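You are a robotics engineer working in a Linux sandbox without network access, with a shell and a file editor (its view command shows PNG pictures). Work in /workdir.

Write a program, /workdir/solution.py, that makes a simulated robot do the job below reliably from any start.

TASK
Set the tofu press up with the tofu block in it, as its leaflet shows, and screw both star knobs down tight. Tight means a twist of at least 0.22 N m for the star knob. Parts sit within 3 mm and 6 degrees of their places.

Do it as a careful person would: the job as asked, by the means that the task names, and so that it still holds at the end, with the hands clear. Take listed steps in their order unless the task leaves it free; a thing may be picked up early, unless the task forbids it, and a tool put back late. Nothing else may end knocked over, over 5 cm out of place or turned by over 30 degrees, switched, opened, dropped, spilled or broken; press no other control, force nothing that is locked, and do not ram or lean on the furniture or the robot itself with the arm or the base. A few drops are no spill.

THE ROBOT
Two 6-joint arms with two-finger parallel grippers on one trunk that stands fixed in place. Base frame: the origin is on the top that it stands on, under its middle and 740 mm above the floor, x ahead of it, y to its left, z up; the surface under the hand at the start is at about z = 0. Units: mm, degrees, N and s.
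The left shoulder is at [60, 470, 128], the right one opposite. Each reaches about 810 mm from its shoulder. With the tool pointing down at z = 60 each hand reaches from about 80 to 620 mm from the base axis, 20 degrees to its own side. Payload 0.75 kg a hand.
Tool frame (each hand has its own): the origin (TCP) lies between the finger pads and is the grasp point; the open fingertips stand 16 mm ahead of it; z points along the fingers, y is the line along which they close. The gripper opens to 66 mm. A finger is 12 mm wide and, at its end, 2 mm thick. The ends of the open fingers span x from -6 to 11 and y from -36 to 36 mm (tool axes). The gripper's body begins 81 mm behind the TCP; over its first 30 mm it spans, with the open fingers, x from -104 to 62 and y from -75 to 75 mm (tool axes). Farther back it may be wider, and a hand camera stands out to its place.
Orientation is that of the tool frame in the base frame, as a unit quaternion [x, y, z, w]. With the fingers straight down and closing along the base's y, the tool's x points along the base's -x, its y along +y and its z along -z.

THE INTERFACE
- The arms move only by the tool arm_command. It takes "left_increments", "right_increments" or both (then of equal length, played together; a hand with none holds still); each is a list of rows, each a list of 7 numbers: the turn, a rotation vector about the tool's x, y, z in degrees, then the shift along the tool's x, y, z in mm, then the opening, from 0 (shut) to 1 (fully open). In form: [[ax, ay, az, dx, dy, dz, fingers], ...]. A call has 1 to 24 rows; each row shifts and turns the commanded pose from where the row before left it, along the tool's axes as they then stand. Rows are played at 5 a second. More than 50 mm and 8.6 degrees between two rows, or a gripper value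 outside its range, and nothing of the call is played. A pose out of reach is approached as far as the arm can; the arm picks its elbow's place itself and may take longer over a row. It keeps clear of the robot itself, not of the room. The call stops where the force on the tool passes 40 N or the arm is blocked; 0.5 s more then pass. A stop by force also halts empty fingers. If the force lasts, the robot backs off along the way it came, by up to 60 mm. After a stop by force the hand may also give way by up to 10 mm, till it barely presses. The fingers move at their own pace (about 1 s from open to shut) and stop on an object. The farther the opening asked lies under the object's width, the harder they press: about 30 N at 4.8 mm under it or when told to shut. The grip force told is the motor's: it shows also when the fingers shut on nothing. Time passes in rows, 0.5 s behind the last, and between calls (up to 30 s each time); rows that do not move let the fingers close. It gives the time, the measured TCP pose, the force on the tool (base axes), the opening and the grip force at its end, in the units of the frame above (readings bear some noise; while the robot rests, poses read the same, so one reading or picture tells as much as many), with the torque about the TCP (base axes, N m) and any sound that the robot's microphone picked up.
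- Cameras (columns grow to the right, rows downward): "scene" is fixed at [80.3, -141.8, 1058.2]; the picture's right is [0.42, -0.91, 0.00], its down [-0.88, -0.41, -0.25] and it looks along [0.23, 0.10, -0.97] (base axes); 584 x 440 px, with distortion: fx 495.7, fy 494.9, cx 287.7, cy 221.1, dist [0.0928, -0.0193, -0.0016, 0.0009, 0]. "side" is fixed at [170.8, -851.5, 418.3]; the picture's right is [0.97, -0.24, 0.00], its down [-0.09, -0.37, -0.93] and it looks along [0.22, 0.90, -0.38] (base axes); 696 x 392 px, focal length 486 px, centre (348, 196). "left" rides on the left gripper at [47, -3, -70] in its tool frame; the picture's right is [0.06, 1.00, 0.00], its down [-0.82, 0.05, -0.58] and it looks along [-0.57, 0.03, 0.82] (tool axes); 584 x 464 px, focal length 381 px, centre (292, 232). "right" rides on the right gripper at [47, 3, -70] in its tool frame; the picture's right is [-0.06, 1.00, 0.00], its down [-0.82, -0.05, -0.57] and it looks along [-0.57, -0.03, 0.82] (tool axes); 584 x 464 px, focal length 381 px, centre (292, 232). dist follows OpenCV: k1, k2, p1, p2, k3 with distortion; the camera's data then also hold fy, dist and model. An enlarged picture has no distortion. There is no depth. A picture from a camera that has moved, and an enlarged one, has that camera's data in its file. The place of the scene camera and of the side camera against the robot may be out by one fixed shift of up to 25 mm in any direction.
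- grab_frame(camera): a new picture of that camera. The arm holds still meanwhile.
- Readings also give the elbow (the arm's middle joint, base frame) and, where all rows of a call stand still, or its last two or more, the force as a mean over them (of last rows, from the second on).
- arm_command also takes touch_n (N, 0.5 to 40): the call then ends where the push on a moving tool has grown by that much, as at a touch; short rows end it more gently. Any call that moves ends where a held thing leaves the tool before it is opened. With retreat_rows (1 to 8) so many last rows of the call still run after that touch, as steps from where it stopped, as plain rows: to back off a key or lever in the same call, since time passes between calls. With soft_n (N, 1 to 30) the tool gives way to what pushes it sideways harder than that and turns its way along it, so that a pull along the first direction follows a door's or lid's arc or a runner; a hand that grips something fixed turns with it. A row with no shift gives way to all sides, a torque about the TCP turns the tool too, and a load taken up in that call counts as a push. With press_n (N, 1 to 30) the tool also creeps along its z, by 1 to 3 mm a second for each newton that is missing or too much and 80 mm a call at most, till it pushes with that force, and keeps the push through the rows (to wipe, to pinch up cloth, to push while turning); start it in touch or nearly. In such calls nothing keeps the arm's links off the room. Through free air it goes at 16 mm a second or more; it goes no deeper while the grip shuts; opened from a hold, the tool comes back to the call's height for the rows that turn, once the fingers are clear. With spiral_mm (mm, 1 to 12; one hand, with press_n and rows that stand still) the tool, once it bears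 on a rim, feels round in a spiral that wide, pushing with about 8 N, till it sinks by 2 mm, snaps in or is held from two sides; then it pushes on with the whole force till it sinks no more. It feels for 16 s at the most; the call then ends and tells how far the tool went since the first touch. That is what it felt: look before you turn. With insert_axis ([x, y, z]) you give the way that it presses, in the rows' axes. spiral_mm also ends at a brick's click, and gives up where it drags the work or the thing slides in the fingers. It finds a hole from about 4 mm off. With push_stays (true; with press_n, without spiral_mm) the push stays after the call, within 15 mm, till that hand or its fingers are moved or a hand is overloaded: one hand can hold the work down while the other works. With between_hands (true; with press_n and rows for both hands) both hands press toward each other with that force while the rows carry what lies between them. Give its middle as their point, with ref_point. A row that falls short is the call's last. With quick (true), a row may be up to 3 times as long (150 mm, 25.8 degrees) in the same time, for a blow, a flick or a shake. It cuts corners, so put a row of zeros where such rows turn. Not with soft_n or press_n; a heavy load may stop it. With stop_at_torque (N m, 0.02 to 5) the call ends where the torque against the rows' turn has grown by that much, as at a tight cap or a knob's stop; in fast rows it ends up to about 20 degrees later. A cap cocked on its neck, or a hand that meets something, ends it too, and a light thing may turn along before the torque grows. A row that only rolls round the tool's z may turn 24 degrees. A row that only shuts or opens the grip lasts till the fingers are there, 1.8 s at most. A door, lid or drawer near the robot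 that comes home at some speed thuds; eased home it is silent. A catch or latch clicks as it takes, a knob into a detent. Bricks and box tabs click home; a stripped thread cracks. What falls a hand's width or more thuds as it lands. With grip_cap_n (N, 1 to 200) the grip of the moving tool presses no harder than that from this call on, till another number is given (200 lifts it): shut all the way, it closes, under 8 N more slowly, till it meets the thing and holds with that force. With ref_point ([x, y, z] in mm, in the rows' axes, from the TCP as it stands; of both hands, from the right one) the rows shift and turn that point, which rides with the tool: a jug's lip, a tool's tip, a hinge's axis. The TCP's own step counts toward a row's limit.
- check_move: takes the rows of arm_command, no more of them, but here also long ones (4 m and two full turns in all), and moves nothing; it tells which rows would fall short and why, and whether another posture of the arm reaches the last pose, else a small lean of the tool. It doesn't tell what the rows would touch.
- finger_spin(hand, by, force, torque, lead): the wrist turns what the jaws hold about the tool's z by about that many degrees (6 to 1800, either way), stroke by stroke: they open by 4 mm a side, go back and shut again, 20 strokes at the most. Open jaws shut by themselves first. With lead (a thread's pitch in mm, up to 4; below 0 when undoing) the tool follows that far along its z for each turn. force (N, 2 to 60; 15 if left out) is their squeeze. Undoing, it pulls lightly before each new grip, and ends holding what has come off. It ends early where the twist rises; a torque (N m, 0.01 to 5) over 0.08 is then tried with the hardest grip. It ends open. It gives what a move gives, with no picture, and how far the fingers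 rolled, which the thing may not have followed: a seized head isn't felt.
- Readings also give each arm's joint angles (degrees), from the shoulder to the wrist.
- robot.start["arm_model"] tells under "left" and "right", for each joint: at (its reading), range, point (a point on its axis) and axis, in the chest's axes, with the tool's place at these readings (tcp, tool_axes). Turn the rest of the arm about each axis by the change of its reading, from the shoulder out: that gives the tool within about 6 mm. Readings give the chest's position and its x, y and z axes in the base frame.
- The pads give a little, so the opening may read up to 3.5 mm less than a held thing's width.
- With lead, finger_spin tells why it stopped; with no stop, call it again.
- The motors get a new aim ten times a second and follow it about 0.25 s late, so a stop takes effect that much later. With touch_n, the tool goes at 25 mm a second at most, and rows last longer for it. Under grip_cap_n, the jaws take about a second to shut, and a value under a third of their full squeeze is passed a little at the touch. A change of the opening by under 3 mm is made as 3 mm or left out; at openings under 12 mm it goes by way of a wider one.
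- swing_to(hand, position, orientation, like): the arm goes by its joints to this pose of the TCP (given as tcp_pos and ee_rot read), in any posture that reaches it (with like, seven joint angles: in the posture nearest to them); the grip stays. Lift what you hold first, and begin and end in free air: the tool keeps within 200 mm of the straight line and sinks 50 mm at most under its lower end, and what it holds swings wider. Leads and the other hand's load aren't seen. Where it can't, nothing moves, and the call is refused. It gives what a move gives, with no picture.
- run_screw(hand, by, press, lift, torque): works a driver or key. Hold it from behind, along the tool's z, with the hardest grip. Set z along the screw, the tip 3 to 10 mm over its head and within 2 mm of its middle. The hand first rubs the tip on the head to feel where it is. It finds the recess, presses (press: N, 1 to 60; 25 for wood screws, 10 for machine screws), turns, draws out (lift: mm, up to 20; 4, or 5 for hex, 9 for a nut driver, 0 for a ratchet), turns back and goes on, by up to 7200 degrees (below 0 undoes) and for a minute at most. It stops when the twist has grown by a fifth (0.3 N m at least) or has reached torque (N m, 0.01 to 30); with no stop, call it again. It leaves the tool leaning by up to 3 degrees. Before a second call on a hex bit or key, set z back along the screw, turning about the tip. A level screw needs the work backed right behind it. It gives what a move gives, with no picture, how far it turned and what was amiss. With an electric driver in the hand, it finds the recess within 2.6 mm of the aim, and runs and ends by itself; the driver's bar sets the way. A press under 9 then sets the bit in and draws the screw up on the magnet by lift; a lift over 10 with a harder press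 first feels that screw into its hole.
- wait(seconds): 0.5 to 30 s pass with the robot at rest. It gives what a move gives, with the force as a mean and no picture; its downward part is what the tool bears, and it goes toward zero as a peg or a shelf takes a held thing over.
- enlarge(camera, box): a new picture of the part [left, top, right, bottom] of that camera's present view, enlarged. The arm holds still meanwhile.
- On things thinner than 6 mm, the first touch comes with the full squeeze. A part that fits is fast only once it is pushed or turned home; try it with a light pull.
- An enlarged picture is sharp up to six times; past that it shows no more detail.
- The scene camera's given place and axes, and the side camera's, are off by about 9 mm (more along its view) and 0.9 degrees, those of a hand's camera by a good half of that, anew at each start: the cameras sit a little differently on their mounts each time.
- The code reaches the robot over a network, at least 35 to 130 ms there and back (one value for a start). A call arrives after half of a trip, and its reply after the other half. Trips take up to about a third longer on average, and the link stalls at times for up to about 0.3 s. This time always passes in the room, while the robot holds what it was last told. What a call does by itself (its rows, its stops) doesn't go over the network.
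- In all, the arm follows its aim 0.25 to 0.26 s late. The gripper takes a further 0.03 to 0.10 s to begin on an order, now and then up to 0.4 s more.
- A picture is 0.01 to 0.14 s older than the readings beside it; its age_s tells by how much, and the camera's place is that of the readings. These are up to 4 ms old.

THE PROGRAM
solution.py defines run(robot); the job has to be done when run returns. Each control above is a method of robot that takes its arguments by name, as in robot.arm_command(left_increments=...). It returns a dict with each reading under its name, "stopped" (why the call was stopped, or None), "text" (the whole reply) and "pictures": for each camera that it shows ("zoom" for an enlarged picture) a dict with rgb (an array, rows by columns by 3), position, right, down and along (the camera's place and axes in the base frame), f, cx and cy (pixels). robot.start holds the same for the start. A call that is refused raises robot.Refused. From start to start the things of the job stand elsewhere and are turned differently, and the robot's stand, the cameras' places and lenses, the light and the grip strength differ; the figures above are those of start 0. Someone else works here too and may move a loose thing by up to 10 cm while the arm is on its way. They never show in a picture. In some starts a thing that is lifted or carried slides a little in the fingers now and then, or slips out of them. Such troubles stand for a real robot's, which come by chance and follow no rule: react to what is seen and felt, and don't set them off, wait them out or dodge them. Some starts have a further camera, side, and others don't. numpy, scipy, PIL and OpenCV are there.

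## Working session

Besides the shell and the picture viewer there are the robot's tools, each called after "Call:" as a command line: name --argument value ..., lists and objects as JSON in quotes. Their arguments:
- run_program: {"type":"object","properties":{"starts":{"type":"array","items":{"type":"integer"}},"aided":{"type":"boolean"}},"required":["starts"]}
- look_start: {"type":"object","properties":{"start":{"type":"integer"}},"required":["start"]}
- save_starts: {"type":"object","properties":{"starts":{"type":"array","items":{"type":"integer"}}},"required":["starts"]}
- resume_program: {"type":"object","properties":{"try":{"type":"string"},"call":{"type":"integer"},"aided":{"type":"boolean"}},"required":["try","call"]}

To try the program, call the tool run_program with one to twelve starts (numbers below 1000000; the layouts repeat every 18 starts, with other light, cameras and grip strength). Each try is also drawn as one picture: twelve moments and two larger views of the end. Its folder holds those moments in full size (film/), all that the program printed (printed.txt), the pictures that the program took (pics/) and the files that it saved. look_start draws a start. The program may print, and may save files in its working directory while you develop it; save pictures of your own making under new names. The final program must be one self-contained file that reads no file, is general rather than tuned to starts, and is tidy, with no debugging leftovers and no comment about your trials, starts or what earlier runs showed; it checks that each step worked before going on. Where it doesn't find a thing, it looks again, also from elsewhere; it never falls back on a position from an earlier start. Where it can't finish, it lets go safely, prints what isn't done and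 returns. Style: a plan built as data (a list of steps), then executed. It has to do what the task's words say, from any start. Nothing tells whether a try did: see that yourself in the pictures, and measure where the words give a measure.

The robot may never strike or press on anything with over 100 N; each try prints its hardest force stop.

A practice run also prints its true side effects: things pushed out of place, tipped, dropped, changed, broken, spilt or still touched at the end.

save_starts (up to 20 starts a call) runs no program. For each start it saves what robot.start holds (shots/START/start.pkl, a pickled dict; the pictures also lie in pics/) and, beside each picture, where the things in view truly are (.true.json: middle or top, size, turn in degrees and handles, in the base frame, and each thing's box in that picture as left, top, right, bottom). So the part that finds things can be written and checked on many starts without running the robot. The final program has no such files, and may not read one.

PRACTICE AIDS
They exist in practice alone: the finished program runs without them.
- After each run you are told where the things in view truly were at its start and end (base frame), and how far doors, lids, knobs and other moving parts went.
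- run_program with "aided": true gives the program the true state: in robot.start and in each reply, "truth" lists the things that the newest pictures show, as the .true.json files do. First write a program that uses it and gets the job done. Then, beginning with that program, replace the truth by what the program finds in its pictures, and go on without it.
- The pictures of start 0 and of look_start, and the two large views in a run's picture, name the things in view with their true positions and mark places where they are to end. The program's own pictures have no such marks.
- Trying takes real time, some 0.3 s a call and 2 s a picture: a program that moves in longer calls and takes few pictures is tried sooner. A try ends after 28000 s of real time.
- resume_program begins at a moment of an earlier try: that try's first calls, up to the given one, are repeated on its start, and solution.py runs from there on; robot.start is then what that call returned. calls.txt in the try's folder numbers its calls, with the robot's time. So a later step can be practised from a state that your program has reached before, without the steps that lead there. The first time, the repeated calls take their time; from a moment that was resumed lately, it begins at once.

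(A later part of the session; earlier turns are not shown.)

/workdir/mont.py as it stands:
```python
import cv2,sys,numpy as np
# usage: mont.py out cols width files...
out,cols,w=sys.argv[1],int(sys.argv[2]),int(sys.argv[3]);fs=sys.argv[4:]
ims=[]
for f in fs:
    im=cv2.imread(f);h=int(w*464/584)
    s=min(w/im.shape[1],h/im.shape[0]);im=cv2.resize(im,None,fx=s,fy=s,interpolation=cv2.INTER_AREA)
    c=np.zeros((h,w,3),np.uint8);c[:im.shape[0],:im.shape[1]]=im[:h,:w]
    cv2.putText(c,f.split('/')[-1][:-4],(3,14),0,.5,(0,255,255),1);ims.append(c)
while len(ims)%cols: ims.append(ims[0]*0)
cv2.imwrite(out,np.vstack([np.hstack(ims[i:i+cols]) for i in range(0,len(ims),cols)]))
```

```bash
cd /workdir && cat src/i_job.py src/j_knobs.py src/k_plan.py
```

```text
# ---------------------------------------------------------------- putting the parts into the press

Step = namedtuple("Step", "action words kind rod height", defaults=(None, 0, 0))
BOARD_SEAT, KNOB_SEAT, KNOB_ON_TIP = 73.6, 119.6, 127.5


class Builder(Handler):
    def __init__(self, robot):
        super().__init__(robot)
        self.seated = {}

    def loose(self, kind):
        parts = [part for part in self.parts if part.kind is kind and part not in self.seated.values()]
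        if not parts:
            raise Setback("no " + kind.name + " is in sight")
        return [part for part in parts if part.parent is self.base] or parts

    def seat_of(self, step):
        return self.base.pose @ flat(step.rod * ROD_AT, 0, z=step.height)

    def free_spots(self, part):
        """The board may also change hands lying crosswise on the tofu."""
        on_tofu = part.kind is BOARD and (TOFU.name, 0) in self.seated
        return itertools.chain([self.base.pose @ flat(0, 0, np.pi / 2, BOARD_SEAT)] * on_tofu, super().free_spots(part))

    def error_of(self, part, step):
        """How far the part is from its seat: sideways and upward in mm, turned and tilted in degrees."""
        local = inverse(self.seat_of(step)) @ part.pose
        yaw = 0.0 if part.kind.round else abs(wrap(yaw_of(local), np.pi))
        return norm(local[:2, 3]), local[2, 3], yaw / DEG, tilt_of(local) / DEG

    def post_watch(self, arm):
        """The cameras that can tell where the held part is over the press: the other hand's helps with large parts."""
        other, part = self.other(arm), arm.held
        pose = None if part.kind.round else self.vantage(other, [part, self.base], part.pose[:3, 3] - Z * 25)
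        if pose is None:
            return [arm] if part.kind.round else [self.scene, arm]
        self.travel(other, pose, within=12)
        return [other, arm]

    def watch(self, arm, parts, target):
        pose = self.vantage(arm, parts, target)
        if pose is None:
            raise Setback("the " + arm.name + " hand has no view of the press")
        self.travel(arm, pose, within=12)

    def board_sink(self):
        """How far the board lies under its seat at each rod."""
        local = inverse(self.base.pose) @ self.board.pose
        return {rod: BOARD_SEAT - local[2, 3] + local[0, 2] * rod * ROD_AT for rod in (1, -1)}

    def landmarks(self):
        return [self.base] + [part for part in self.seated.values() if part.kind is BOARD]

    def sight(self, arm, cameras, rods=()):
        """Measures the press, the ends of these rods and the held part."""
        wholes, results = {camera: self.view(camera) for camera in cameras}, []
        for board in self.landmarks()[1:]:
            board.loosen(spread(0.1, 0.1, 0.2, 0.3))
        for camera, whole in wholes.items():
            results += [self.observe(part, whole, least=0.45) for part in self.landmarks() if self.shows(part, whole)]
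            if rods:
                points = apply(self.base.pose, [(rod * ROD_AT, 0, z) for rod in rods for z in (ROD_TOP, ROD_TOP - 50)])
                view = self.close_up(camera, whole, points, 30)
                results += [self.observe(self.base, view)] if self.shows(self.base, view) else []
        if results and not any(results):
            raise Setback("the base is not where it was")
        if arm.held:
            self.check_load(arm, wholes)

    def confirm(self, arm, part, step):
        """Looks whether the part has its place in the press."""
        seat = self.seat_of(step)
        local = inverse(seat) @ part.pose
        start = flat(0, 0, yaw_of(local)) if part.kind.round else flat(*local[:2, 3], yaw_of(local))
        part.put(seat @ start, spread(1.0, 1.5, 0.7 if part.kind.round else 2, 1.5), self.base)
        self.base.loosen(spread(0, 0.3, 0.7, 0))
        if not part.kind.round:
            self.park(self.other(arm))
            self.inspect(arm, self.base, bearing(arm.shoulder, seat[:3, 3]))
        whole = self.view(arm)
        if part.kind.round:
            self.observe(self.base, whole, least=0.45)
        seen = self.observe(part, self.close_up(arm, whole, part.outline_points(), 30), near=spread(3, 3, 5, 4))
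        aside, above, turned, tilted = self.error_of(part, step)
        self.note("CONFIRM", part.name, seen, np.array([aside, above, turned, tilted]))
        if not seen or aside > 2.3 or abs(above) > 2.3 or turned > 4 or tilted > 4:
            raise Setback("the " + part.name + " does not sit right")
        self.seated[step.kind.name, step.rod] = part

    def lay(self, step):
        """Sets the pan, the grid or the tofu down in the press."""
        below = max([BASE_TOP + 5] + [part.local[2, 3] + part.kind.height for part in self.seated.values()])
        rise = below - step.height + 16
        arm = self.fetch(self.loose(step.kind), self.seat_of(step), rise)
        part, goal = arm.held, self.bring(arm, lambda: self.seat_of(step), rise)
        cameras = self.post_watch(arm)
        self.sight(arm, cameras)
        self.settle(arm, shifted(goal(), Z * (rise - 9)), within=1.5, rounds=5)
        self.sight(arm, cameras)
        self.steer(arm, goal, [height for height in (28, 20, 12, 6, 3) if height < rise - 12])
        self.touch_down(arm, goal)
        self.leave(arm, arm.grip.width + 10)
        self.confirm(arm, part, step)

    def press_home(self, arm, goal, cameras):
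        """Centres the board, which can catch on the rods, until the tofu gives under both of its ends."""
        for _ in range(5):
            self.sight(arm, cameras)
            self.settle(arm, shifted(goal(), Z * 3), within=0.5, rounds=6)
            self.lower(arm, goal, -2.5, give=7)
            self.sight(arm, cameras)
            self.note("  NOTE home", self.board_sink(), (inverse(self.base.pose) @ self.board.pose)[:2, 3], arm.force, self.heights())
            if min(self.board_sink().values()) > 0.7:
                break
            self.rise(arm, 8)
        else:
            self.touch_down(arm, goal)

    def thread(self, step):
        """Slides the board, a collar or a sleeve down the rods, or sets a knob on its rod."""
        travel = ROD_TOP - step.height
        arm = self.fetch(self.loose(step.kind), self.seat_of(step), travel + 12)
        part, goal = arm.held, self.bring(arm, lambda: self.seat_of(step), travel + 12)
        rods = [step.rod] if step.rod else [1, -1]
        cameras = self.post_watch(arm)
        self.sight(arm, cameras, rods)
        for _ in range(4):
            self.settle(arm, shifted(goal(), Z * (travel + 9)), within=1.5, rounds=4)
            self.sight(arm, cameras, rods)
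            self.steer(arm, goal, [travel + 5])
            self.settle(arm, shifted(goal(), Z * (travel + 2.5)), within=0.9, rounds=6)
            self.note("  over", step_between(shifted(goal(), Z * travel), arm.pose) / [DEG, DEG, DEG, 1, 1, 1])
            self.lower(arm, goal, travel - 6)
            self.note("  then", np.array(self.error_of(part, step)), arm.force)
            if self.error_of(part, step)[1] > travel - 3:
                self.play(arm, [self.row(arm)] * 3, press_n=4, spiral_mm=4,
                          insert_axis=[float(v) for v in -arm.pose[2, :3]])
                self.note("  felt", arm.force)
            self.base.loosen(spread(0, 0.2, 0.5, 0))
            self.sight(arm, cameras, rods)
            self.note("  now", np.array(self.error_of(part, step)))
            if self.error_of(part, step)[1] < travel - 3:
                break
            self.rise(arm, 12)
        else:
            raise Setback("the " + part.name + " does not go on")
        self.steer(arm, goal, np.arange(self.error_of(part, step)[1] - 7, 3, -7))
        if part.kind is BOARD:
            self.press_home(arm, goal, cameras)
        elif part.kind is KNOB:
            self.lower(arm, goal, -1.5)
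        else:
            self.touch_down(arm, goal, 2 if part.kind is COLLAR else -1.5)
        self.note("  slid", np.array(self.error_of(part, step)), arm.force)
        self.leave(arm, arm.grip.width + 12)
        self.confirm(arm, part, step)


# ---------------------------------------------------------------- screwing the knobs down

THREAD_PITCH, NOTCH, KNOB_GAP = 1.25, 36 * DEG, 56
SNUG, TIGHT, UTMOST = 0.16, 0.42, 0.6  # N m as the wrist reads them, which is with its own friction
HELD_DOWN = 4.2  # mm; the tofu springs back from this


class Fitter(Builder):
    def best_stroke(self, knob, arms, alone=True):
        """The easiest long turn of the knob, as (hold at its anticlockwise end, angle)."""
        options = []
        for arm, lean in itertools.product(arms, range(0, 31, 6)):
            holds = [Hold(0, arm, grip, tool_in_part(grip, lean * DEG)) for grip in KNOB.grips[::-1]]
            postures = [Posture(arm.shoulder, knob.pose @ hold.local) for hold in holds]
            free = [posture.strain() < 0.97 and self.room(arm, posture.tool, 54, [knob], alone=alone) > 8 for posture in postures]
            for first, count in itertools.product(range(10), range(1, 7)):
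                way = np.arange(first, first + count + 1) % 10
                if all(free[k] for k in way) and np.all(np.diff([postures[k].roll for k in way]) > 0):
                    strain = max(postures[k].strain() for k in way)
                    options.append((lean / 12 + 6 / count + strain ** 4, holds[first], count * NOTCH))
        if not options:
            raise Setback("no hand can turn the star knob")
        return cheapest(options)[1:]

    def wind(self, arm, axis, angle, lead=0.0, **options):
        """Turns the tool clockwise about the upright line through a point, sinking by lead for each turn."""
        count = int(abs(angle) / (7.5 * DEG)) + 1
        poses = [shifted(turned_about(arm.pose, -Z * a, axis), -Z * lead * a / (2 * np.pi))
                 for a in np.linspace(0, angle, count + 1)[1:]]
        return self.follow(arm, poses, **options)

    def track_knob(self, arm, knob):
        """Measures the knob on its rod, and with it where the press now stands."""
        whole = self.view(arm)
        for part in self.landmarks():
            part.loosen(spread(0, 0.5, 1.0, 0) if part is self.base else spread(0.2, 0.2, 0.3, 0.7))
            if self.shows(part, whole):
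                self.observe(part, whole, least=0.45)
        view, start = self.close_up(arm, whole, knob.outline_points(), 30), knob.pose
        for angle in (24, -24, 0):
            if self.observe(knob, view, near=spread(1, 12, 2, 2)):
                return
            knob.put(start @ flat(0, 0, angle * DEG), spread(0.7, 12, 0.5, 2), self.base)
        raise Setback("the star knob is not where it was")

    def pull_tight(self, arm, knob, steps):
        """Turns the gripped knob on by small steps; says whether it came to a stop that bears the twist."""
        for _ in range(steps):
            before = arm.pose
            self.wind(arm, knob.pose[:3, 3], 2 * DEG)
            stands = wrap(yaw_of(before) - yaw_of(arm.pose)) < 0.7 * DEG
            self.note("    pull", round(wrap(yaw_of(before) - yaw_of(arm.pose)) / DEG, 1), round(arm.twist, 2))
            if -arm.twist > (TIGHT if stands else UTMOST):
                return True
        return False

    def grip_knob(self, arm):
        self.set_fingers(arm, 0)
        if abs(arm.gap - KNOB.grips[0].width + 2.5) > 3:
            self.set_fingers(arm, KNOB_GAP)
            raise Setback("the fingers missed the star knob")

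    def stroke(self, arm, knob, angle):
        """Grips the knob, turns it once and lets go; gives the angle turned and whether the knob has stopped."""
        self.grip_knob(arm)
        start = arm.pose
        if angle > 0:
            reply = self.wind(arm, knob.pose[:3, 3], angle, THREAD_PITCH, stop_at_torque=SNUG)
            stopped = bool(reply["stopped"] or -arm.twist > SNUG) and self.pull_tight(arm, knob, 20)
        else:
            stopped = self.wind(arm, knob.pose[:3, 3], angle, THREAD_PITCH)["stopped"]
        turned = wrap(yaw_of(start) - yaw_of(arm.pose) - angle / 2) + angle / 2
        self.note("  turned", round(turned / DEG), stopped, round(arm.twist, 2), "other", self.other(arm).force[2], round(self.other(arm).pose[2, 3], 1), "z", round(knob.local[2, 3], 1), "base", self.base.pose[:2, 3], round(yaw_of(self.base.pose) / DEG, 1), self.heights())
        self.set_fingers(arm, KNOB_GAP)
        local = flat(np.sign(knob.local[0, 3]) * ROD_AT, 0, yaw_of(knob.local) - turned,
                     knob.local[2, 3] - THREAD_PITCH * turned / (2 * np.pi))
        knob.put(self.base.pose @ local, spread(0.7, 5, 0.3, 0.7), self.base)
        return turned, stopped

    def screw(self, knob, hold, angle, height):
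        """Turns the knob down past this height, or up where the angle is negative; says whether it stopped before."""
        arm, facing = hold.arm, yaw_of(knob.local) + min(angle, 0)

        def goal():
            spin = facing + wrap(yaw_of(knob.local) - facing, NOTCH)
            return frame(self.base.pose[:3, :3] @ turn(Z * spin), knob.pose[:3, 3]) @ hold.local

        self.note("stroke", arm.name, angle / DEG, "lean", -np.arcsin(hold.local[2, 0]) / DEG)
        self.travel(arm, shifted(goal(), Z * 35))
        self.track_knob(arm, knob)
        self.set_fingers(arm, KNOB_GAP)
        self.steer(arm, goal, (20, 10, 3))
        for _ in range(int(12 * 2 * np.pi / abs(angle))):
            self.track_knob(arm, knob)
            if (height - knob.local[2, 3]) * angle > 0:
                return False
            self.settle(arm, goal(), within=1.0, rounds=5)
            turned, stopped = self.stroke(arm, knob, angle)
            if stopped:
                return True
            self.wind(arm, knob.pose[:3, 3], wrap(yaw_of(arm.pose) - yaw_of(goal()) + turned) - turned)
        raise Setback("the star knob does not follow its thread")

    def run_down(self, step):
        """Brings the knob to just over its sleeve, from above or, where it has gone too far, from below."""
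        knob = self.seated[KNOB.name, step.rod]
        for sense, height in ((-1, KNOB_SEAT + 0.6), (1, KNOB_SEAT + 1.6)):
            if (knob.local[2, 3] - height) * sense > 0.4:
                hold, angle = self.best_stroke(knob, self.arms)
                self.park(self.other(hold.arm))
                self.screw(knob, hold, sense * angle, height)
                self.leave(hold.arm, KNOB_GAP)
        if abs(knob.local[2, 3] - KNOB_SEAT - 1) > 1.6:
            raise Setback("the star knob sticks on its rod")

    def pressing_pose(self, arm, rod):
        """Where the shut fingers can bear on the board's handle with the hand well away from the knob on this rod."""
        tips = finger_shape(0).corners
        spot, axis = apply(self.base.pose, (-rod * 28, 0, BOARD_SEAT + BOARD.height)), apply(self.base.pose, X * rod * ROD_AT)
        options = []
        for toward, lean, roll in itertools.product(range(0, 360, 20), (14, 24, 34, 44), range(0, 360, 30)):
            rot = pointing_down(toward * DEG, lean * DEG) @ turn(Z * roll * DEG)
            pose = frame(rot, spot - rot @ tips[(tips @ rot[2]).argmin()])
            near = np.linalg.norm(apply(pose, hand_shape(0).cloud)[:, :2] - axis[:2], axis=1).min()
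            options.append((self.effort(arm, [pose, shifted(pose, Z * LIFT)]) + max(0, 115 - near) / 6 + lean / 30, pose))
        for cost, pose in sorted(options, key=lambda option: option[0]):
            if cost < np.inf and self.room(arm, shifted(pose, -Z * HELD_DOWN), 0, [self.board], alone=True) > 9:
                return pose
        raise Setback("no hand can hold the board down")

    def gauge(self, arm):
        """Measures the board's height; gives how far it lies under its seat at each rod."""
        whole = self.view(arm)
        self.base.loosen(spread(0, 0.2, 0.5, 0))
        self.board.loosen(spread(0.8, 0.2, 0.4, 2.5))
        if not (self.observe(self.base, whole, least=0.45) and self.observe(self.board, whole, least=0.45)):
            raise Setback("the press is not where it was")
        return self.board_sink()

    def hold_board(self, arm, rod):
        """Presses the board down with one hand, under the other's eye, so that the knob runs free to its seat."""
        watcher = self.other(arm)
        local = inverse(self.base.pose) @ self.pressing_pose(arm, rod)

        def goal():
            return self.base.pose @ local

        self.park(watcher)
        self.set_fingers(arm, 0)
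        self.travel(arm, shifted(goal(), Z * LIFT))
        self.sight(arm, [arm])
        self.watch(watcher, [self.board, self.base], self.board.pose[:3, 3])
        self.gauge(watcher)
        self.steer(arm, goal, (20, 10, 5))
        self.settle(arm, shifted(goal(), Z * 3), rounds=5)
        for _ in range(18):
            self.follow(arm, [shifted(arm.pose, -Z * 1.5)], stride=1)
            sink = self.gauge(watcher)
            if sink[rod] > HELD_DOWN or sink[rod] + sink[-rod] > 2.6 * HELD_DOWN or arm.force[2] > BEARING:
                break
        self.note("  NOTE press", sink, arm.pose[:3, 3] - goal()[:3, 3], arm.force, self.heights())

    def tighten(self, step):
        """Screws the knob tight while the other hand holds the board down, and tries it again with the board let go."""
        knob = self.seated[KNOB.name, step.rod]
        self.run_down(step)
        arm = self.best_stroke(knob, self.arms)[0].arm
        helper = self.other(arm)
        self.hold_board(helper, step.rod)
        stopped = self.screw(knob, *self.best_stroke(knob, [arm], alone=False), KNOB_SEAT - 1.5)
        self.rise(helper, 30)
        if stopped:
            self.grip_knob(arm)
            stopped = self.pull_tight(arm, knob, 8)
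        self.leave(arm, KNOB_GAP)
        self.track_knob(arm, knob)
        self.set_fingers(helper, FULL_GAP)
        self.park(helper)
        self.note("  NOTE tight", stopped, knob.local[2, 3], self.heights())
        if not stopped or abs(knob.local[2, 3] - KNOB_SEAT) > 2:
            raise Setback("the star knob is not tight on its seat")


# ---------------------------------------------------------------- the plan

ATTEMPTS = 5


class Job(Fitter):
    def clear_hands(self):
        for arm in sorted(self.arms, key=lambda arm: arm.held is not None):
            if not arm.held and arm.pose[2, 3] < 200:
                self.rise(arm, 40)
            self.clear_press(arm)
            if arm.held:
                self.unload(arm)
            self.set_fingers(arm, FULL_GAP, grip_cap_n=NO_CAP)
            self.park(arm)

    def recover(self):
        """Frees the hands, takes them out of sight and looks afresh at all that is not yet in the press."""
        self.clear_hands()
        self.review([part for part in self.parts if part is not self.leaflet and part.parent is not self.base])

    def get_ready(self, step):
        self.wake()

    def stand_back(self, step):
        self.clear_hands()

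    def carry_out(self, step):
        """Tries the step until it works out; gives what went wrong last where it never does."""
        for attempt in range(ATTEMPTS):
            try:
                if attempt:
                    self.recover()
                step.action(self, step)
                return None
            except Setback as setback:
                self.note("Setback:", setback)
                trouble = str(setback)
        return trouble

    def give_up(self):
        """Sets down what the hands hold and takes them away; failing that, opens them just over what lies below."""
        try:
            self.clear_hands()
        except Setback:
            for arm in self.arms:
                if arm.held:
                    self.follow(arm, [shifted(arm.pose, -Z * arm.pose[2, 3])], stride=5, touch_n=6)
                self.leave(arm, FULL_GAP)


PLAN = [
    Step(Job.get_ready, "find the parts"),
    Step(Job.lay, "put the drip pan into the frame", PAN, 0, 20),
    Step(Job.lay, "put the draining grid into the pan", GRID, 0, 23.6),
    Step(Job.lay, "put the tofu on the grid", TOFU, 0, 31.6),
    Step(Job.thread, "put the pressing board on the rods", BOARD, 0, BOARD_SEAT),
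    Step(Job.thread, "put a steel collar on the first rod", COLLAR, 1, 87.6),
    Step(Job.thread, "put a steel collar on the second rod", COLLAR, -1, 87.6),
    Step(Job.thread, "put a spacer sleeve on the first rod", SLEEVE, 1, 95.6),
    Step(Job.thread, "put a spacer sleeve on the second rod", SLEEVE, -1, 95.6),
    Step(Job.thread, "put a star knob on the first rod", KNOB, 1, KNOB_ON_TIP),
    Step(Job.run_down, "run the first knob down to its sleeve", KNOB, 1, KNOB_SEAT),
    Step(Job.thread, "put a star knob on the second rod", KNOB, -1, KNOB_ON_TIP),
    Step(Job.run_down, "run the second knob down to its sleeve", KNOB, -1, KNOB_SEAT),
    Step(Job.tighten, "screw the first knob tight", KNOB, 1, KNOB_SEAT),
    Step(Job.tighten, "screw the second knob tight", KNOB, -1, KNOB_SEAT),
    Step(Job.stand_back, "take the hands away"),
]


def run(robot):
    job = Job(robot)
    for done, step in enumerate(PLAN):
        trouble = job.carry_out(step)
        if trouble:
            print("Stopped, as " + trouble + ". Not done: " + "; ".join(left.words for left in PLAN[done:]) + ".")
            with contextlib.suppress(Setback):
                job.give_up()
            return
    print("The press is set up with the tofu in it, and both star knobs are tight.")
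```

```bash
cd /workdir && cat exp/dev.py exp/run.py mk.py final.py ev.py kl lg ed.py; ls runs | tail -5; ls shots | wc -l
```

```text
import time,pickle,sys
np.set_printoptions(precision=2,suppress=True,linewidth=170)
def draw(view,bodies,others=(),within=1.5):
    im=(view.rgb*view.tint).clip(0,255).astype(np.uint8)[:,:,::-1].copy()
    for b in bodies:
        o=Outline(view,b,others)
        if not len(o): continue
        for p,a in zip(o.pixels,o.agreement(within)):
            cv2.circle(im,tuple(int(round(v*16)) for v in p),14,(255,60,0) if a else (0,0,255),-1,cv2.LINE_AA,4)
    return im
NFIT=[0];LOGF=open("fits.txt","w")
def trace(self,part,view,fit,good):
    s=step_between(fit.expected,fit.pose);NFIT[0]+=1
    cam=view.eye.parent.name if view.eye.parent else 'scene'
    LOGF.write(f"fit{NFIT[0]:03d} {cam} {part.name} {'ok' if good else 'BAD'} sh {fit.share:.2f} n {fit.count} sur {fit.surprise:.1f} rot {s[:3]/DEG} pos {s[3:]}{true_of(self,part,fit)}\n");LOGF.flush()
    cv2.imwrite(f'fit{NFIT[0]:03d}.jpg',draw(view,[Body(part.shape,fit.pose)],self.screens(part,view.eye)),[cv2.IMWRITE_JPEG_QUALITY,80])
Rig.trace=trace
def note(self,*w):
    print(*w);LOGF.write('# '+' '.join(map(str,w))+'\n');LOGF.flush()
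Rig.note=note

def true_of(g,part,fit):
    r=getattr(g.robot,'last',None)
    if not r or part is g.leaflet: return ''
    t=r['truth'];t=t['things'] if isinstance(t,dict) else t
    c=apply(fit.pose,Z*part.kind.height/2)
    t=[x for x in t if x['name']=={'base':'press base'}.get(part.name,part.name)]
    if not t: return ''
    x=min(t,key=lambda x:norm(c-x['centre']))
    return f" TRUE-est {(x['centre']-c).round()} tilt {x.get('tilt')}"+(f" {x['size']}" if part.kind is TOFU else '')

def heights(self):
    r=getattr(self.robot,'last',None)
    if not r: return ''
    t=r['truth'];t=t['things'] if isinstance(t,dict) else t
    return ' '.join(x['name'].split()[-1][:3]+'%d'%x['foot_top_z'][0] for x in t if x['name'].split()[-1] in('board','sleeve','knob'))
Rig.heights=heights
import json,traceback,base64,zlib,os
NAMES={'base':'press base','leaflet':'tofu press leaflet'}
RESUME=None
class Counted:
    def __init__(s,robot,n=0): s.robot=robot;s.n=n;s.start=robot.start;s.Refused=robot.Refused;s.last=None
    def __getattr__(s,k):
        f=getattr(s.robot,k)
        def g(**a):
            s.n+=1;r=f(**a)
            if 'truth' in r and r['truth']: s.last=r
            return r
        return g
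def snapshot(g):
    nodes=[g.scene]+g.inventory+[n for a in g.arms for n in(a.camera,a.fingers)]
    start={k:v for k,v in g.robot.start.items() if k not in('pictures','truth')}
    start['pictures']={c:{k:v for k,v in p.items() if k!='rgb'} for c,p in g.robot.start['pictures'].items()}
    return dict(n=g.robot.n,start=start,cov=g.belief.cov,locals=[n.local for n in nodes],child=[p.parent is g.base for p in g.inventory],found=[p.found for p in g.inventory],
        arms=[(a.offset,a.slack,a.read,a.gap,a.opening) for a in g.arms],seated={k:g.inventory.index(p) for k,p in g.seated.items()})
def restore(robot,d):
    r=Counted(robot,d['n']);r.start=d['start'];g=Job(r)
    nodes=[g.scene]+g.inventory+[n for a in g.arms for n in(a.camera,a.fingers)]
    for n,l in zip(nodes,d['locals']): n.local=l
    for p,c,f in zip(g.inventory,d['child'],d['found']): p.parent=g.base if c else None;p.found=f
    for a,v in zip(g.arms,d['arms']): a.offset,a.slack,a.read,a.gap,a.opening=v;a.correct(0,0)
    g.belief.cov=d['cov'];g.seated={k:g.inventory[i] for k,i in d['seated'].items()}
    g.call('wait',seconds=0.5)
    return g
def run(robot):
    first=0
    if RESUME: first,d=pickle.loads(zlib.decompress(base64.b64decode(RESUME)));g=restore(robot,d);first+='v2' not in d
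    else: g=Job(Counted(robot))
    try:
        for i,step in list(enumerate(PLAN))[first:]:
            pickle.dump((i,dict(snapshot(g),v2=1)),open(f'state{i}.pkl','wb'))
            g.note('==',i,step.words,'call',g.robot.n,'cpu',round(time.process_time()))
            if g.carry_out(step): g.note('GAVE UP');g.give_up();break
            if i==0: g.note('PARTS',[(p.name.split()[-1],p.pose[:2,3].round().tolist()) for p in g.parts])
        else: g.note('DONE')
    except Exception: traceback.print_exc(file=sys.stdout,limit=-3)
    g.robot.grab_frame(camera='scene');json.dump(g.robot.last and g.robot.last['truth'],open('end.json','w'));print(' '*2500)
"""mk.py [run_dir step] [extra files]: builds the dev program, resuming from a saved state if given."""
import sys,subprocess,base64,zlib,pickle
a=sys.argv[1:];extra=[x for x in a if x.endswith('.py')];a=[x for x in a if x not in extra]
subprocess.run(['python3','build.py','exp/dev.py','exp/run.py']+extra,check=True)
if a:
    raw=open(f'runs/{a[0]}/state{a[1]}.pkl','rb').read()
    s=open('solution.py').read().replace('RESUME=None','RESUME=%r'%base64.b64encode(zlib.compress(raw)).decode());open('solution.py','w').write(s)
    print('resume try',a[0],'call',pickle.loads(raw)[1]['n'])
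"""Builds the clean solution.py: the sources without the development notes."""
import ast,glob,re
src=''.join(open(f).read() for f in sorted(glob.glob('/workdir/src/*.py')))
drop=set()
for n in ast.walk(ast.parse(src)):
    if isinstance(n,ast.Expr) and isinstance(n.value,ast.Call) and isinstance(n.value.func,ast.Attribute) and n.value.func.attr in('note','trace'):
        drop|=set(range(n.lineno-1,n.end_lineno))
src='\n'.join(l for i,l in enumerate(src.split('\n')) if i not in drop)
src=re.sub(r'\n{4,}','\n\n\n',src)
src=re.sub(r'([^\n])\n(# -{20,})',r'\1\n\n\n\2',src)
compile(src,'s','exec');open('/workdir/solution.py','w').write(src)
print(len(src.split('\n')),'lines')
"""ev.py RUNPREFIX: one line for each try: outcome, errors of the parts against the base, setbacks."""
import sys,glob,json,re,numpy as np
Z={'drip pan':31,'draining grid':42.6,'tofu block':52.6,'pressing board':90.6,'steel collar':91.6,'spacer sleeve':107.6,'star knob':130.3}
for d in sorted(glob.glob(f'/workdir/runs/{sys.argv[1]}*'),key=lambda s:int(s.split('start')[-1])):
    try: log=open(d+'/fits.txt').read()
    except Exception: log=''
    out=d.split('/')[-1]+(' DONE' if '# DONE' in log else ' GAVEUP' if 'GAVE UP' in log else ' CRASH')
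    try:
        t=json.load(open(d+'/end.json'));t=t['things'] if isinstance(t,dict) else t
        b=[x for x in t if x['name']=='press base'][0];a=np.radians(b['yaw']);R=np.array([[np.cos(a),np.sin(a)],[-np.sin(a),np.cos(a)]])
        for x in t:
            if x['name'] in Z:
                p=R@(np.array(x['centre'][:2])-b['centre'][:2]);r=x['name'].split()[-1] in('collar','sleeve','knob')
                if r: p[0]=abs(p[0])-90
                e=np.hypot(*p);dz=x['centre'][2]-Z[x['name']];y=0 if r else abs((x['yaw']-b['yaw']+90)%180-90)
                if e>2.2 or abs(dz)>1.2 or y>2.5 or x['tilt']>2: out+=f" [{x['name'].split()[-1]} {e:.1f} dz{dz:.1f} y{y:.0f} t{x['tilt']}]"
    except Exception as e: out+=' (no truth)'
    step='';ev=[]
    for l in log.split('\n'):
        if l.startswith('# =='): step=l.split()[2];calls=l.split()[-3]
        if 'Setback' in l: ev.append(step+':'+l[11:].replace('the ','')[:48])
    homes=log.count('NOTE home');felt=log.count('  felt')
    print(out,'calls',calls if step else '','home',homes,'felt',felt,'|','; '.join(ev))
    p=open(d+'/printed.txt').read()
    if 'Traceback' in p: print('   ',' / '.join(l.strip()[:130] for l in p[p.index('Traceback'):].split('\n')[1:] if l.strip(' ~^'))[-600:])
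#!/bin/bash
grep "TRUTH\|turned\|# ==\|Setback\|NOTE\|pull\|stroke" runs/$1/fits.txt | sed 's/  */ /g; s/F \[[^]]*\]//; s/base \[[^]]*\]//; s/np.float64(\(-\?[0-9]*\.[0-9]\)[0-9e-]*)/\1/g; s/sle[0-9]* //g' | cut -c1-${2:-330} | awk '/pull/{printf "(%s %s)",$3,$4;next}{print}'; sed 's/ *$//' runs/$1/printed.txt | grep -A12 Traceback | grep -v '^ *[~^]*$' | cut -c1-200
#!/bin/bash
# lg RUN [lines]: tail of fits + traceback
tail -n ${2:-30} runs/$1/fits.txt | cut -c1-230 | sed 's/  */ /g'
sed 's/ *$//' runs/$1/printed.txt | grep -A12 Traceback | grep -v '^ *[~^]*$' | cut -c1-200
def sub(f,a,b,n=1):
    f='/workdir/src/'+f if '/' not in f else f
    s=open(f).read();assert a in s,(f,a[:80]);open(f,'w').write(s.replace(a,b,n))
def cut(f,start,end,new):
    f='/workdir/src/'+f if '/' not in f else f
    s=open(f).read();i=s.index(start);j=s.index(end,i+1) if end else len(s);open(f,'w').write(s[:i]+new+s[j:])
048_start41
048_start42
048_start43
049_start39
050_start39
18
```

View /workdir/start0/pics/000_scene.png

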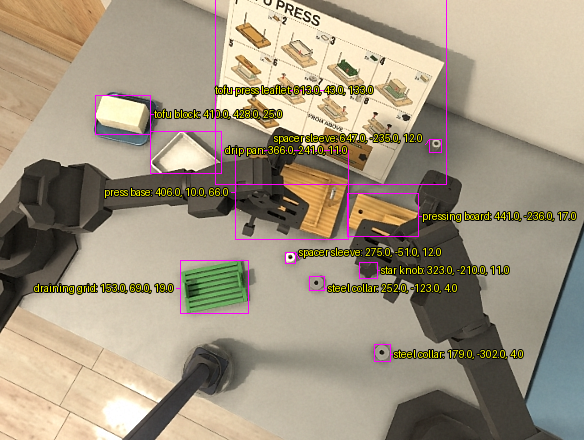

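```bash
cd /workdir && cat plan_test.py t3.py devlib.py | head -150; ls shots; ls runs/048_start39 | grep -v '^fit' | head -40; nproc
```

```text
from devlib import *
from multiprocessing import Pool
NAMES={'base':'press base','leaflet':'tofu press leaflet'}
LEAF={4:(626,15,-90),5:(626,15,-90),10:(545,20,-90)}
class Kin:
    def __init__(s,n):
        s.start=pickle.load(open(f'shots/{n}/start.pkl','rb'));s.r={k:v for k,v in s.start.items() if k!='pictures'};s.r['stopped']=None;s.r['text']='';s.calls=s.rows=0;s.g=None;s.minroom=99
        for h in('left','right'): s.r[h+'_contact_force']=[0,0,0]
    def arm_command(s,**k):
        s.calls+=1
        for a in s.g.arms:
            h=a.name
            if h+'_increments' not in k: continue
            T=tool_of(s.r,h)
            for row in k[h+'_increments']:
                assert norm(row[:3])<=8.6 or (norm(row[:2])<1e-9 and abs(row[2])<=24),row
                T=T@frame(turn(np.array(row[:3])*DEG),row[3:6]);s.rows+=1
                s.r[h+'_finger_gap']=max(row[6]*66,s.width)
                st=Posture(a.shoulder,T).strain()
                if st>1.12: s.log.append(f'   STRAIN {st:.2f} {h} {T[:3,3]}')
            if 'spiral_mm' in k: T=shifted(T,-Z*8)
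            s.r[h+'_tcp_pos']=T[:3,3];s.r[h+'_ee_rot']=Rotation.from_matrix(T[:3,:3]).as_quat()
        return s.r
class Dry(Job):
    def view(s,*a): return View.__new__(View)
    def close_up(s,*a): return None
    def look(s,*a,**k): return True
    def observe(s,*a,**k): return True
    def wind(s,arm,axis,angle,lead=0,**k):
        r=super().wind(arm,axis,angle,lead,**k);return dict(r,stopped='torque' if lead else None)
    def sight(s,*a,**k): pass
    def shut_on(s,arm,part,grip):
        s.robot.width=grip.width-1;super().shut_on(arm,part,grip)
    def note(s,*w):
        if w[0] in('hold','stroke','NOWAY'): s.robot.log.append(' '.join(map(str,w)))
def one(n):
    r=Kin(n);r.log=[];r.width=0;g=r.g=Dry(r)
    T=[]
    for f in glob.glob(f'shots/{n}/pics/*.true.json'):
        t=json.load(open(f));t=t['things'] if isinstance(t,dict) else t
        T+=[x for x in t if not any(x['name']==y['name'] and x['centre']==y['centre'] for y in T)]
    for p in g.inventory:
        x=next((x for x in T if x['name']==NAMES.get(p.name,p.name)),None)
        if x is None: x=dict(centre=LEAF[n][:2],yaw=LEAF[n][2],foot_top_z=[0])
        else: T.remove(x)
        P=truth_pose(x)
        if p.kind is LEAFLET: P=P@flat(0,0,90*DEG)@flat(-96,0)
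        p.put(P,spread(1,1,1,1));p.found=True
    t=time.process_time()
    try:
        for arm in g.arms: g.follow(arm,[g.within_reach(arm,shifted(arm.pose,Z*max(5.0,270-arm.pose[2,3])))])
        for a in g.arms: g.park(a)
        for a in g.arms: g.calibrate(a)
        for step in PLAN:
            try: step.action(g,step)
            except Setback as e:
                r.log.append('   FAIL '+step.words+': '+str(e))
                for a in g.arms: a.held=None;g.park(a)
                p=g.loose(step.kind)[0] if (step.kind.name,step.rod) not in g.seated else g.seated[step.kind.name,step.rod]
                p.put(g.seat_of(step),spread(1,1,1,1),g.base);g.seated[step.kind.name,step.rod]=p
    except Setback as e: r.log.append('   FAIL '+str(e))
    open(f'tmp/plan{n}.txt','w').write('\n'.join(r.log))
    short=[]
    for l in r.log:
        w=l.split()
        if w[0]=='stroke': short.append(f'[{w[1][0]}{float(w[2]):.0f}/{float(w[4]):.0f}]')
        if w[0]=='hold':
            i=w.index('left' if 'left' in w else 'right');short.append(f"{w[i-1][:4]}:{w[i][0]}{float(w[i+1]):.0f}/{w[w.index('lean')+1]}"+('>' if 'relay' in l else ''))
    return f'{n:2d} t={time.process_time()-t:.0f} calls {r.calls} '+' '.join(short)+''.join('\n'+l for l in r.log if 'FAIL' in l)+(' STRAINS %d'%k if (k:=sum('STRAIN' in l for l in r.log)) else '')
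if __name__=='__main__':
    for r in Pool(2).imap(one,[int(a) for a in sys.argv[1:]] or range(18)): print(r,flush=True)
from smoke import *
from multiprocessing import Pool
def one(n):
    cv2.setNumThreads(1)
    g=make(n);log=[];ims=[]
    g.note=lambda *w:log.append(' '.join(map(str,w)))
    def trace(part,view,fit,good):
        log.append(f"    fit {part.name} {'ok' if good else 'BAD'} sh {fit.share:.2f} n {fit.count} sur {fit.surprise:.1f} {fit.pose[:3,3]}")
        im=draw(view,[Body(part.shape,fit.pose)]);cv2.putText(im,f"{len(ims)} {part.name} {fit.share:.2f}",(5,30),0,1,(0,255,0) if good else (0,0,255),2);ims.append(im)
    g.trace=trace
    t=time.process_time();g.find(g.scene);t=time.process_time()-t
    open(f'tmp/s{n}.txt','w').write('\n'.join(log));sheet(ims,8,f'tmp/s{n}.jpg',w=240)
    o=[];T0=truth(g.robot.start,'base')[0];off=g.base.pose[:2,3]-T0[:2,3]
    for p in g.inventory[1:]:
        T=truth(g.robot.start,p.name)
        o.append(p.name.split()[-1]+' '+('MISSING' if not p.found else str(round(min(norm(p.pose[:2,3]-t[:2,3]-off) for t in T)))))
    return f'{n} {g.leaflet.found} off {off} '+', '.join(o)+f' t={t:.0f} fits {len(ims)}'
if __name__=='__main__':
    for r in Pool(2).map(one,[int(a) for a in sys.argv[1:]] or STARTS): print(r)
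import pickle,glob,sys,json,time
import numpy as np,cv2
np.set_printoptions(precision=2,suppress=True,linewidth=170)
for f in sorted(glob.glob('/workdir/src/*.py')): exec(compile(open(f).read(),f,'exec'))
def draw(view,bodies,others=(),scale=1,within=1.5):
    im=(view.rgb*view.tint).clip(0,255).astype(np.uint8)[:,:,::-1].copy()
    im=cv2.resize(im,None,fx=scale,fy=scale,interpolation=cv2.INTER_CUBIC)
    for b in bodies:
        o=Outline(view,b,[x for x in list(others)+list(bodies) if x is not b])
        if not len(o): continue
        for p,a in zip(o.pixels,o.agreement(within)):
            cv2.circle(im,tuple(int(round(((v+.5)*scale-.5)*16)) for v in p),14,(255,60,0) if a else (0,0,255),-1,cv2.LINE_AA,4)
    return im
def sheet(ims,cols,path,w=None):
    if w: ims=[cv2.resize(i,(w,int(i.shape[0]*w/i.shape[1])),interpolation=cv2.INTER_AREA) for i in ims]
    H=max(i.shape[0] for i in ims);W=max(i.shape[1] for i in ims)
    ims=[np.pad(i,((0,H-i.shape[0]),(0,W-i.shape[1]),(0,0))) for i in ims]
    while len(ims)%cols: ims.append(ims[0]*0)
    cv2.imwrite(path,np.vstack([np.hstack(ims[i:i+cols]) for i in range(0,len(ims),cols)]))
def tool_of(r,h): return frame(Rotation.from_quat(r[h+'_ee_rot']).as_matrix(),r[h+'_tcp_pos'])
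def truth_pose(t): return flat(t['centre'][0],t['centre'][1],t['yaw']*DEG,t['foot_top_z'][0])
0
1
10
11
12
13
14
15
16
17
2
3
4
5
6
7
8
9
calls.txt
end.json
film
film.png
pics
printed.txt
solution.py
state0.pkl
state1.pkl
state2.pkl
state3.pkl
state4.pkl
state5.pkl
state6.pkl
2
```

```bash
cd /workdir && python3 ev.py 048; grep -n "==\|Setback\|CONFIRM\|NOTE\|hold " runs/048_start40/fits.txt | sed 's/  */ /g; s/np.float64(\(-\?[0-9]*\.[0-9]\)[0-9e-]*)/\1/g' | cut -c1-200 | head -70
```

```text
048_start38 GAVEUP [grid 352.8 dz-23.6 y25 t0] [block 467.5 dz-27.6 y3 t0] [board 321.4 dz-73.6 y63 t0] [collar 197.4 dz-87.6 y0 t0] [sleeve 230.1 dz-95.6 y0 t0] [collar 165.6 dz-87.6 y0 t0] [sleeve 172.4 dz-95.6 y0 t0] [knob 403.4 dz-119.3 y0 t0] [knob 308.9 dz-119.3 y0 t0] calls 159 home 0 felt 0 | 1:drip pan sits awkwardly in fingers; 2:draining grid sits awkwardly in fingers; 2:draining grid sits awkwardly in fingers; 2:draining grid sits awkwardly in fingers; 2:draining grid sits awkwardly in fingers; 2:draining grid sits awkwardly in fingers
048_start39 GAVEUP [collar 2.3 dz0.4 y0 t0] [sleeve 242.5 dz-95.6 y0 t0] [collar 250.3 dz-87.6 y0 t0] [sleeve 142.2 dz-95.6 y0 t0] [knob 197.7 dz-119.3 y0 t0] [knob 281.5 dz-119.3 y0 t0] calls 404 home 5 felt 0 | 6:fingers missed steel collar; 6:fingers missed steel collar; 6:fingers missed steel collar; 6:fingers missed steel collar; 6:fingers missed steel collar
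048_start40 GAVEUP [grid 3.2 dz0.4 y0 t0] [block 2.2 dz0.4 y1 t0] [collar 190.5 dz-87.6 y0 t0] [sleeve 408.1 dz-95.6 y0 t0] [collar 219.2 dz-87.6 y0 t0] [sleeve 357.0 dz-95.6 y0 t0] [knob 325.6 dz-119.3 y0 t0] [knob 271.6 dz-119.3 y0 t0] calls 250 home 15 felt 1 | 4:pressing board does not sit right; 4:pressing board does not sit right; 4:pressing board does not sit right; 4:pressing board does not sit right; 4:pressing board does not sit right
048_start41 DONE calls 1174 home 1 felt 1 | 3:tofu block sits awkwardly in fingers; 3:tofu block is not where it was; 3:tofu block does not sit right
048_start42 DONE calls 1154 home 5 felt 1 | 1:drip pan slipped out of fingers; 1:drip pan is not where it was
048_start43 DONE [grid 3.0 dz0.4 y1 t0] calls 1025 home 1 felt 2 | 7:spacer sleeve is not where it was
1:# == 0 find the parts call 0 cpu 0
95:# == 1 put the drip pan into the frame call 93 cpu 14
97:# hold drip pan left 2.01 [38. 50.5 8.5] 180.0 lean 0 
116:# CONFIRM drip pan True [0.34 0.45 0.22 0.11]
117:# == 2 put the draining grid into the pan call 142 cpu 17
119:# hold draining grid left 4.06 [56.6 0. 19. ] 180.0 lean -12 
140:# CONFIRM draining grid True [1.5 0.67 0.02 0.26]
141:# == 3 put the tofu on the grid call 193 cpu 20
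143:# hold tofu block left 1.49 [ 0. 0. 15.] 180.0 lean 6 
164:# CONFIRM tofu block True [2.28 0.12 0.17 0.96]
165:# == 4 put the pressing board on the rods call 250 cpu 24
167:# hold pressing board right 4.21 [ 0. 0. 17.] 0.0 lean 24 
215:# NOTE home {1: -2.4, -1: -2.2} [-0.21 0.12] [0. 0.5 0.3] boa76 sle0 sle0 kno0 kno0
230:# NOTE home {1: -0.3, -1: -0.4} [-0.82 0.42] [1.9 1.7 4.4] boa74 sle0 sle0 kno0 kno0
245:# NOTE home {1: 2.4, -1: 2.4} [-0.29 0.42] [1.4 0.7 1.3] boa71 sle0 sle0 kno0 kno0
249:# CONFIRM pressing board True [ 2.32 -1.84 0. 0.37]
250:# Setback: the pressing board does not sit right
259:# hold pressing board left 1.54 [ 0. 0. 17.] 180.0 lean 18 
307:# NOTE home {1: -0.3, -1: -0.4} [0.75 0.61] [ 0.9 -0.9 5. ] boa74 sle0 sle0 kno0 kno0
322:# NOTE home {1: -0.5, -1: -0.6} [ 0.79 -0.69] [ 3.1 -2.5 0.4] boa74 sle0 sle0 kno0 kno0
337:# NOTE home {1: -1.4, -1: -0.8} [0.89 0.12] [ 2.7 -4.1 0.1] boa74 sle0 sle0 kno0 kno0
354:# NOTE home {1: -1.3, -1: -0.8} [0.48 0.39] [-1.5 2.6 -1.1] boa74 sle0 sle0 kno0 kno0
370:# NOTE home {1: -0.6, -1: -0.7} [ 1. -0.61] [ 0.1 -0.1 5.4] boa74 sle0 sle0 kno0 kno0
377:# CONFIRM pressing board True [0.12 3.01 0.06 1.02]
378:# Setback: the pressing board does not sit right
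387:# hold pressing board left 1.57 [ 0. 0. 17.] 180.0 lean 18 
432:# NOTE home {1: 4.2, -1: 4.1} [-0.29 0.28] [ 3.6 -4.2 2.9] boa69 sle0 sle0 kno0 kno0
436:# CONFIRM pressing board True [2.78 3.85 0.01 2.02]
437:# Setback: the pressing board does not sit right
446:# hold pressing board left 1.56 [ 0. 0. 17.] 180.0 lean 18 
487:# NOTE home {1: -0.7, -1: 2.9} [1.05 0.76] [-2.7 3.7 10.9] boa70 sle0 sle0 kno0 kno0
502:# NOTE home {1: -0.5, -1: -0.7} [ 1.05 -0. ] [-0.1 2.6 9. ] boa74 sle0 sle0 kno0 kno0
519:# NOTE home {1: -0.3, -1: -0.6} [0.93 0.72] [-3.9 6.3 9.5] boa74 sle0 sle0 kno0 kno0
534:# NOTE home {1: -0.0, -1: -0.6} [0.49 0.37] [-1. 1.8 -1.2] boa74 sle0 sle0 kno0 kno0
549:# NOTE home {1: 0.3, -1: 0.3} [0.72 0.26] [ 3.1 -3.6 0.9] boa73 sle0 sle0 kno0 kno0
556:# CONFIRM pressing board True [1.4 3.74 0. 1.85]
557:# Setback: the pressing board does not sit right
566:# hold pressing board left 1.56 [ 0. 0. 17.] 180.0 lean 18 
608:# NOTE home {1: 3.5, -1: 3.5} [0.48 0.59] [ 0.5 -1. 3.7] boa70 sle0 sle0 kno0 kno0
612:# CONFIRM pressing board True [1.69 3.1 0.16 1.72]
613:# Setback: the pressing board does not sit right
```

```bash
cd /workdir && grep -n "pressing board" runs/048_start40/fits.txt | sed 's/  */ /g' | cut -c1-170 | sed -n 1,45p
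```

```text
6:# candidate pressing board 0.97 [ 436. -269.] 95
7:fit003 scene pressing board ok sh 0.97 n 293 sur 0.6 rot [-0.05 -0.09 -2.14] pos [ 0.38 -0.39 -3.03] TRUE-est [14. -4. 3.] tilt 0
165:# == 4 put the pressing board on the rods call 250 cpu 24
166:fit094 right pressing board ok sh 0.82 n 245 sur 6.6 rot [-0.31 -0. -0.12] pos [ 2.5 3.68 -1.62] TRUE-est [ 1. -5. 2.] tilt 0
167:# hold pressing board right 4.21 [ 0. 0. 17.] 0.0 lean 24 
168:fit095 right pressing board ok sh 0.99 n 218 sur 3.5 rot [-0. -0.08 0.02] pos [ 0.84 -2.74 0.56] TRUE-est [ 1. -3. -0.] tilt 0
169:# grip pressing board 17.6 200 [ 8.99 -2.07 31.63] [ 1.3 -1. 4.8]
170:fit096 right pressing board ok sh 0.93 n 100 sur 0.1 rot [ 0.48 -0.09 -0.1 ] pos [-0.13 -0.13 0.31] TRUE-est [ 2. -4. -1.] tilt 1
174:fit099 left pressing board ok sh 0.89 n 224 sur 2.9 rot [0.46 0.47 0.08] pos [1.39 0.42 1. ] TRUE-est [ 2. -4. -0.] tilt 1
175:fit100 right pressing board ok sh 0.92 n 104 sur 0.7 rot [ 0.05 0.03 -0.01] pos [-0.06 0.08 -0.65] TRUE-est [ 3. -4. 0.] tilt 1
179:fit103 left pressing board ok sh 0.88 n 233 sur 0.5 rot [-0.02 -0.03 0.08] pos [ 0.15 -0.68 -0.08] TRUE-est [ 2. -3. -0.] tilt 0
180:fit104 right pressing board ok sh 0.92 n 101 sur 0.8 rot [ 0.1 -0.01 -0.05] pos [-0.2 0.45 0.06] TRUE-est [ 2. -3. -0.] tilt 0
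194:fit107 left pressing board ok sh 0.80 n 254 sur 1.5 rot [-0.14 0.29 0.23] pos [-0.05 -0.73 -0.77] TRUE-est [ 2. -3. 1.] tilt 0
195:fit108 right pressing board ok sh 0.92 n 102 sur 3.0 rot [ 0.11 -0.14 -0.13] pos [-0.16 0.67 0.57] TRUE-est [ 3. -3. -0.] tilt 0
200:fit111 left pressing board ok sh 0.93 n 267 sur 0.8 rot [ 0.02 -0.12 -0.13] pos [0.26 0.32 0.54] TRUE-est [ 3. -3. -0.] tilt 0
201:fit112 right pressing board ok sh 0.90 n 100 sur 1.4 rot [ 0.01 0.05 -0.12] pos [ 0.08 -0.06 -0.56] TRUE-est [ 3. -3. 0.] tilt 0
212:fit115 left pressing board ok sh 0.91 n 250 sur 0.2 rot [-0.12 -0.13 -0.1 ] pos [-0. -0.03 -0.32] TRUE-est [ 3. -3. 0.] tilt 0
213:fit116 right pressing board ok sh 0.90 n 99 sur 0.5 rot [0.07 0.1 0.05] pos [-0.04 0.07 0.18] TRUE-est [ 3. -3. 0.] tilt 0
218:fit119 left pressing board ok sh 0.80 n 259 sur 0.4 rot [0.08 0.14 0.07] pos [0.06 0.06 0.54] TRUE-est [ 3. -3. -0.] tilt 0
219:fit120 right pressing board ok sh 0.90 n 98 sur 1.3 rot [-0.02 -0.01 -0.08] pos [ 0.07 -0.1 -0.45] TRUE-est [ 3. -3. 0.] tilt 0
227:fit123 left pressing board ok sh 0.92 n 248 sur 0.4 rot [-0.24 -0.22 0.07] pos [-0.07 0.18 -0.53] TRUE-est [ 3. -3. 0.] tilt 0
228:fit124 right pressing board ok sh 0.92 n 95 sur 0.9 rot [0. 0.12 0.02] pos [-0.05 -0.09 0.37] TRUE-est [ 3. -3. -0.] tilt 0
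233:fit127 left pressing board ok sh 0.85 n 248 sur 0.3 rot [-0.02 -0. 0.01] pos [ 0.16 -0.57 0.26] TRUE-est [ 3. -3. 1.] tilt 0
234:fit128 right pressing board ok sh 0.90 n 96 sur 0.5 rot [ 0.07 0.05 -0.04] pos [-0.11 0.24 -0.08] TRUE-est [ 3. -3. 1.] tilt 0
242:fit131 left pressing board ok sh 0.91 n 244 sur 0.1 rot [-0.17 -0.03 -0.03] pos [-0. 0.15 -0.11] TRUE-est [ 3. -3. 0.] tilt 0
243:fit132 right pressing board ok sh 0.93 n 95 sur 0.1 rot [ 0.01 0.09 -0.01] pos [-0.01 0.03 0. ] TRUE-est [ 3. -3. 0.] tilt 0
248:fit134 right pressing board ok sh 0.91 n 273 sur 3.6 rot [ 0.21 -0.29 0.1 ] pos [-0.3 2.47 -2.81] TRUE-est [ 3. -6. 3.] tilt 0
249:# CONFIRM pressing board True [ 2.32 -1.84 0. 0.37]
250:# Setback: the pressing board does not sit right
258:fit142 left pressing board ok sh 0.95 n 248 sur 0.8 rot [-0.2 0.18 -0.07] pos [-0.28 -1.23 0.68] TRUE-est [ 4. -4. 2.] tilt 0
259:# hold pressing board left 1.54 [ 0. 0. 17.] 180.0 lean 18 
260:fit143 left pressing board ok sh 0.98 n 259 sur 2.3 rot [-0.08 0.1 -0.12] pos [-0.52 -0.95 1.43] TRUE-est [ 4. -4. 1.] tilt 0
261:# grip pressing board 17.6 200 [ 7.55 0.31 34.83] [ 0. -0.2 2.1]
262:fit144 left pressing board ok sh 0.91 n 134 sur 3.8 rot [-2.77 -1.63 0.21] pos [ 1.12 -2.2 -0.31] TRUE-est [ 3. -3. 2.] tilt 2
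266:fit147 right pressing board ok sh 0.96 n 246 sur 0.6 rot [-0.04 0.21 -0.04] pos [-0.23 -0.12 0.96] TRUE-est [ 3. -3. -0.] tilt 0
267:fit148 left pressing board ok sh 0.92 n 134 sur 1.2 rot [-0.01 -0.13 0.02] pos [ 0.15 -0.14 -0.66] TRUE-est [ 3. -3. 1.] tilt 0
271:fit151 right pressing board ok sh 0.96 n 249 sur 7.8 rot [ 0.24 -0.1 0.12] pos [0.77 1.03 0.12] TRUE-est [ 4. -4. 0.] tilt 0
272:fit152 left pressing board ok sh 0.90 n 135 sur 2.3 rot [-0.15 0.03 -0.09] pos [-0.18 -0.19 -0.37] TRUE-est [ 4. -3. 1.] tilt 0
288:fit157 right pressing board ok sh 0.96 n 197 sur 1.3 rot [-0.25 0.31 -0.12] pos [-0.04 -0.14 0.37] TRUE-est [ 3. -3. -0.] tilt 0
289:fit158 left pressing board ok sh 0.95 n 132 sur 0.8 rot [-0.08 -0.02 0.06] pos [-0.11 0.06 -0.35] TRUE-est [ 3. -3. 0.] tilt 0
294:fit161 right pressing board ok sh 0.95 n 197 sur 0.2 rot [-0.05 0.14 -0.04] pos [ 0.05 -0.22 0.15] TRUE-est [ 3. -3. -0.] tilt 0
295:fit162 left pressing board ok sh 0.95 n 130 sur 0.4 rot [-0. -0.11 0.02] pos [-0.04 0.18 -0.18] TRUE-est [ 4. -3. 0.] tilt 0
304:fit165 right pressing board ok sh 0.92 n 203 sur 0.5 rot [ 0.46 0.22 -0.04] pos [0.07 0.14 0.33] TRUE-est [ 3. -3. 0.] tilt 0
305:fit166 left pressing board ok sh 0.94 n 132 sur 0.6 rot [ 0.02 -0.03 0.04] pos [-0.1 0.15 -0.31] TRUE-est [ 3. -3. 0.] tilt 0
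310:fit169 right pressing board ok sh 0.93 n 205 sur 0.1 rot [-0. 0.08 -0.06] pos [-0. -0.22 0.12] TRUE-est [ 3. -3. 1.] tilt 0
```

```bash
cd /workdir && python3 mont.py tmp/m.png 2 700 runs/048_start40/fit134.jpg runs/048_start40/fit133.jpg runs/048_start40/fit131.jpg runs/048_start40/fit132.jpg; ls runs/048_start40/pics | head -8; ls runs/048_start40/pics | wc -l
```

```text
000_left.json
000_left.png
000_right.json
000_right.png
000_scene.json
000_scene.png
000_side.json
000_side.png
746
```

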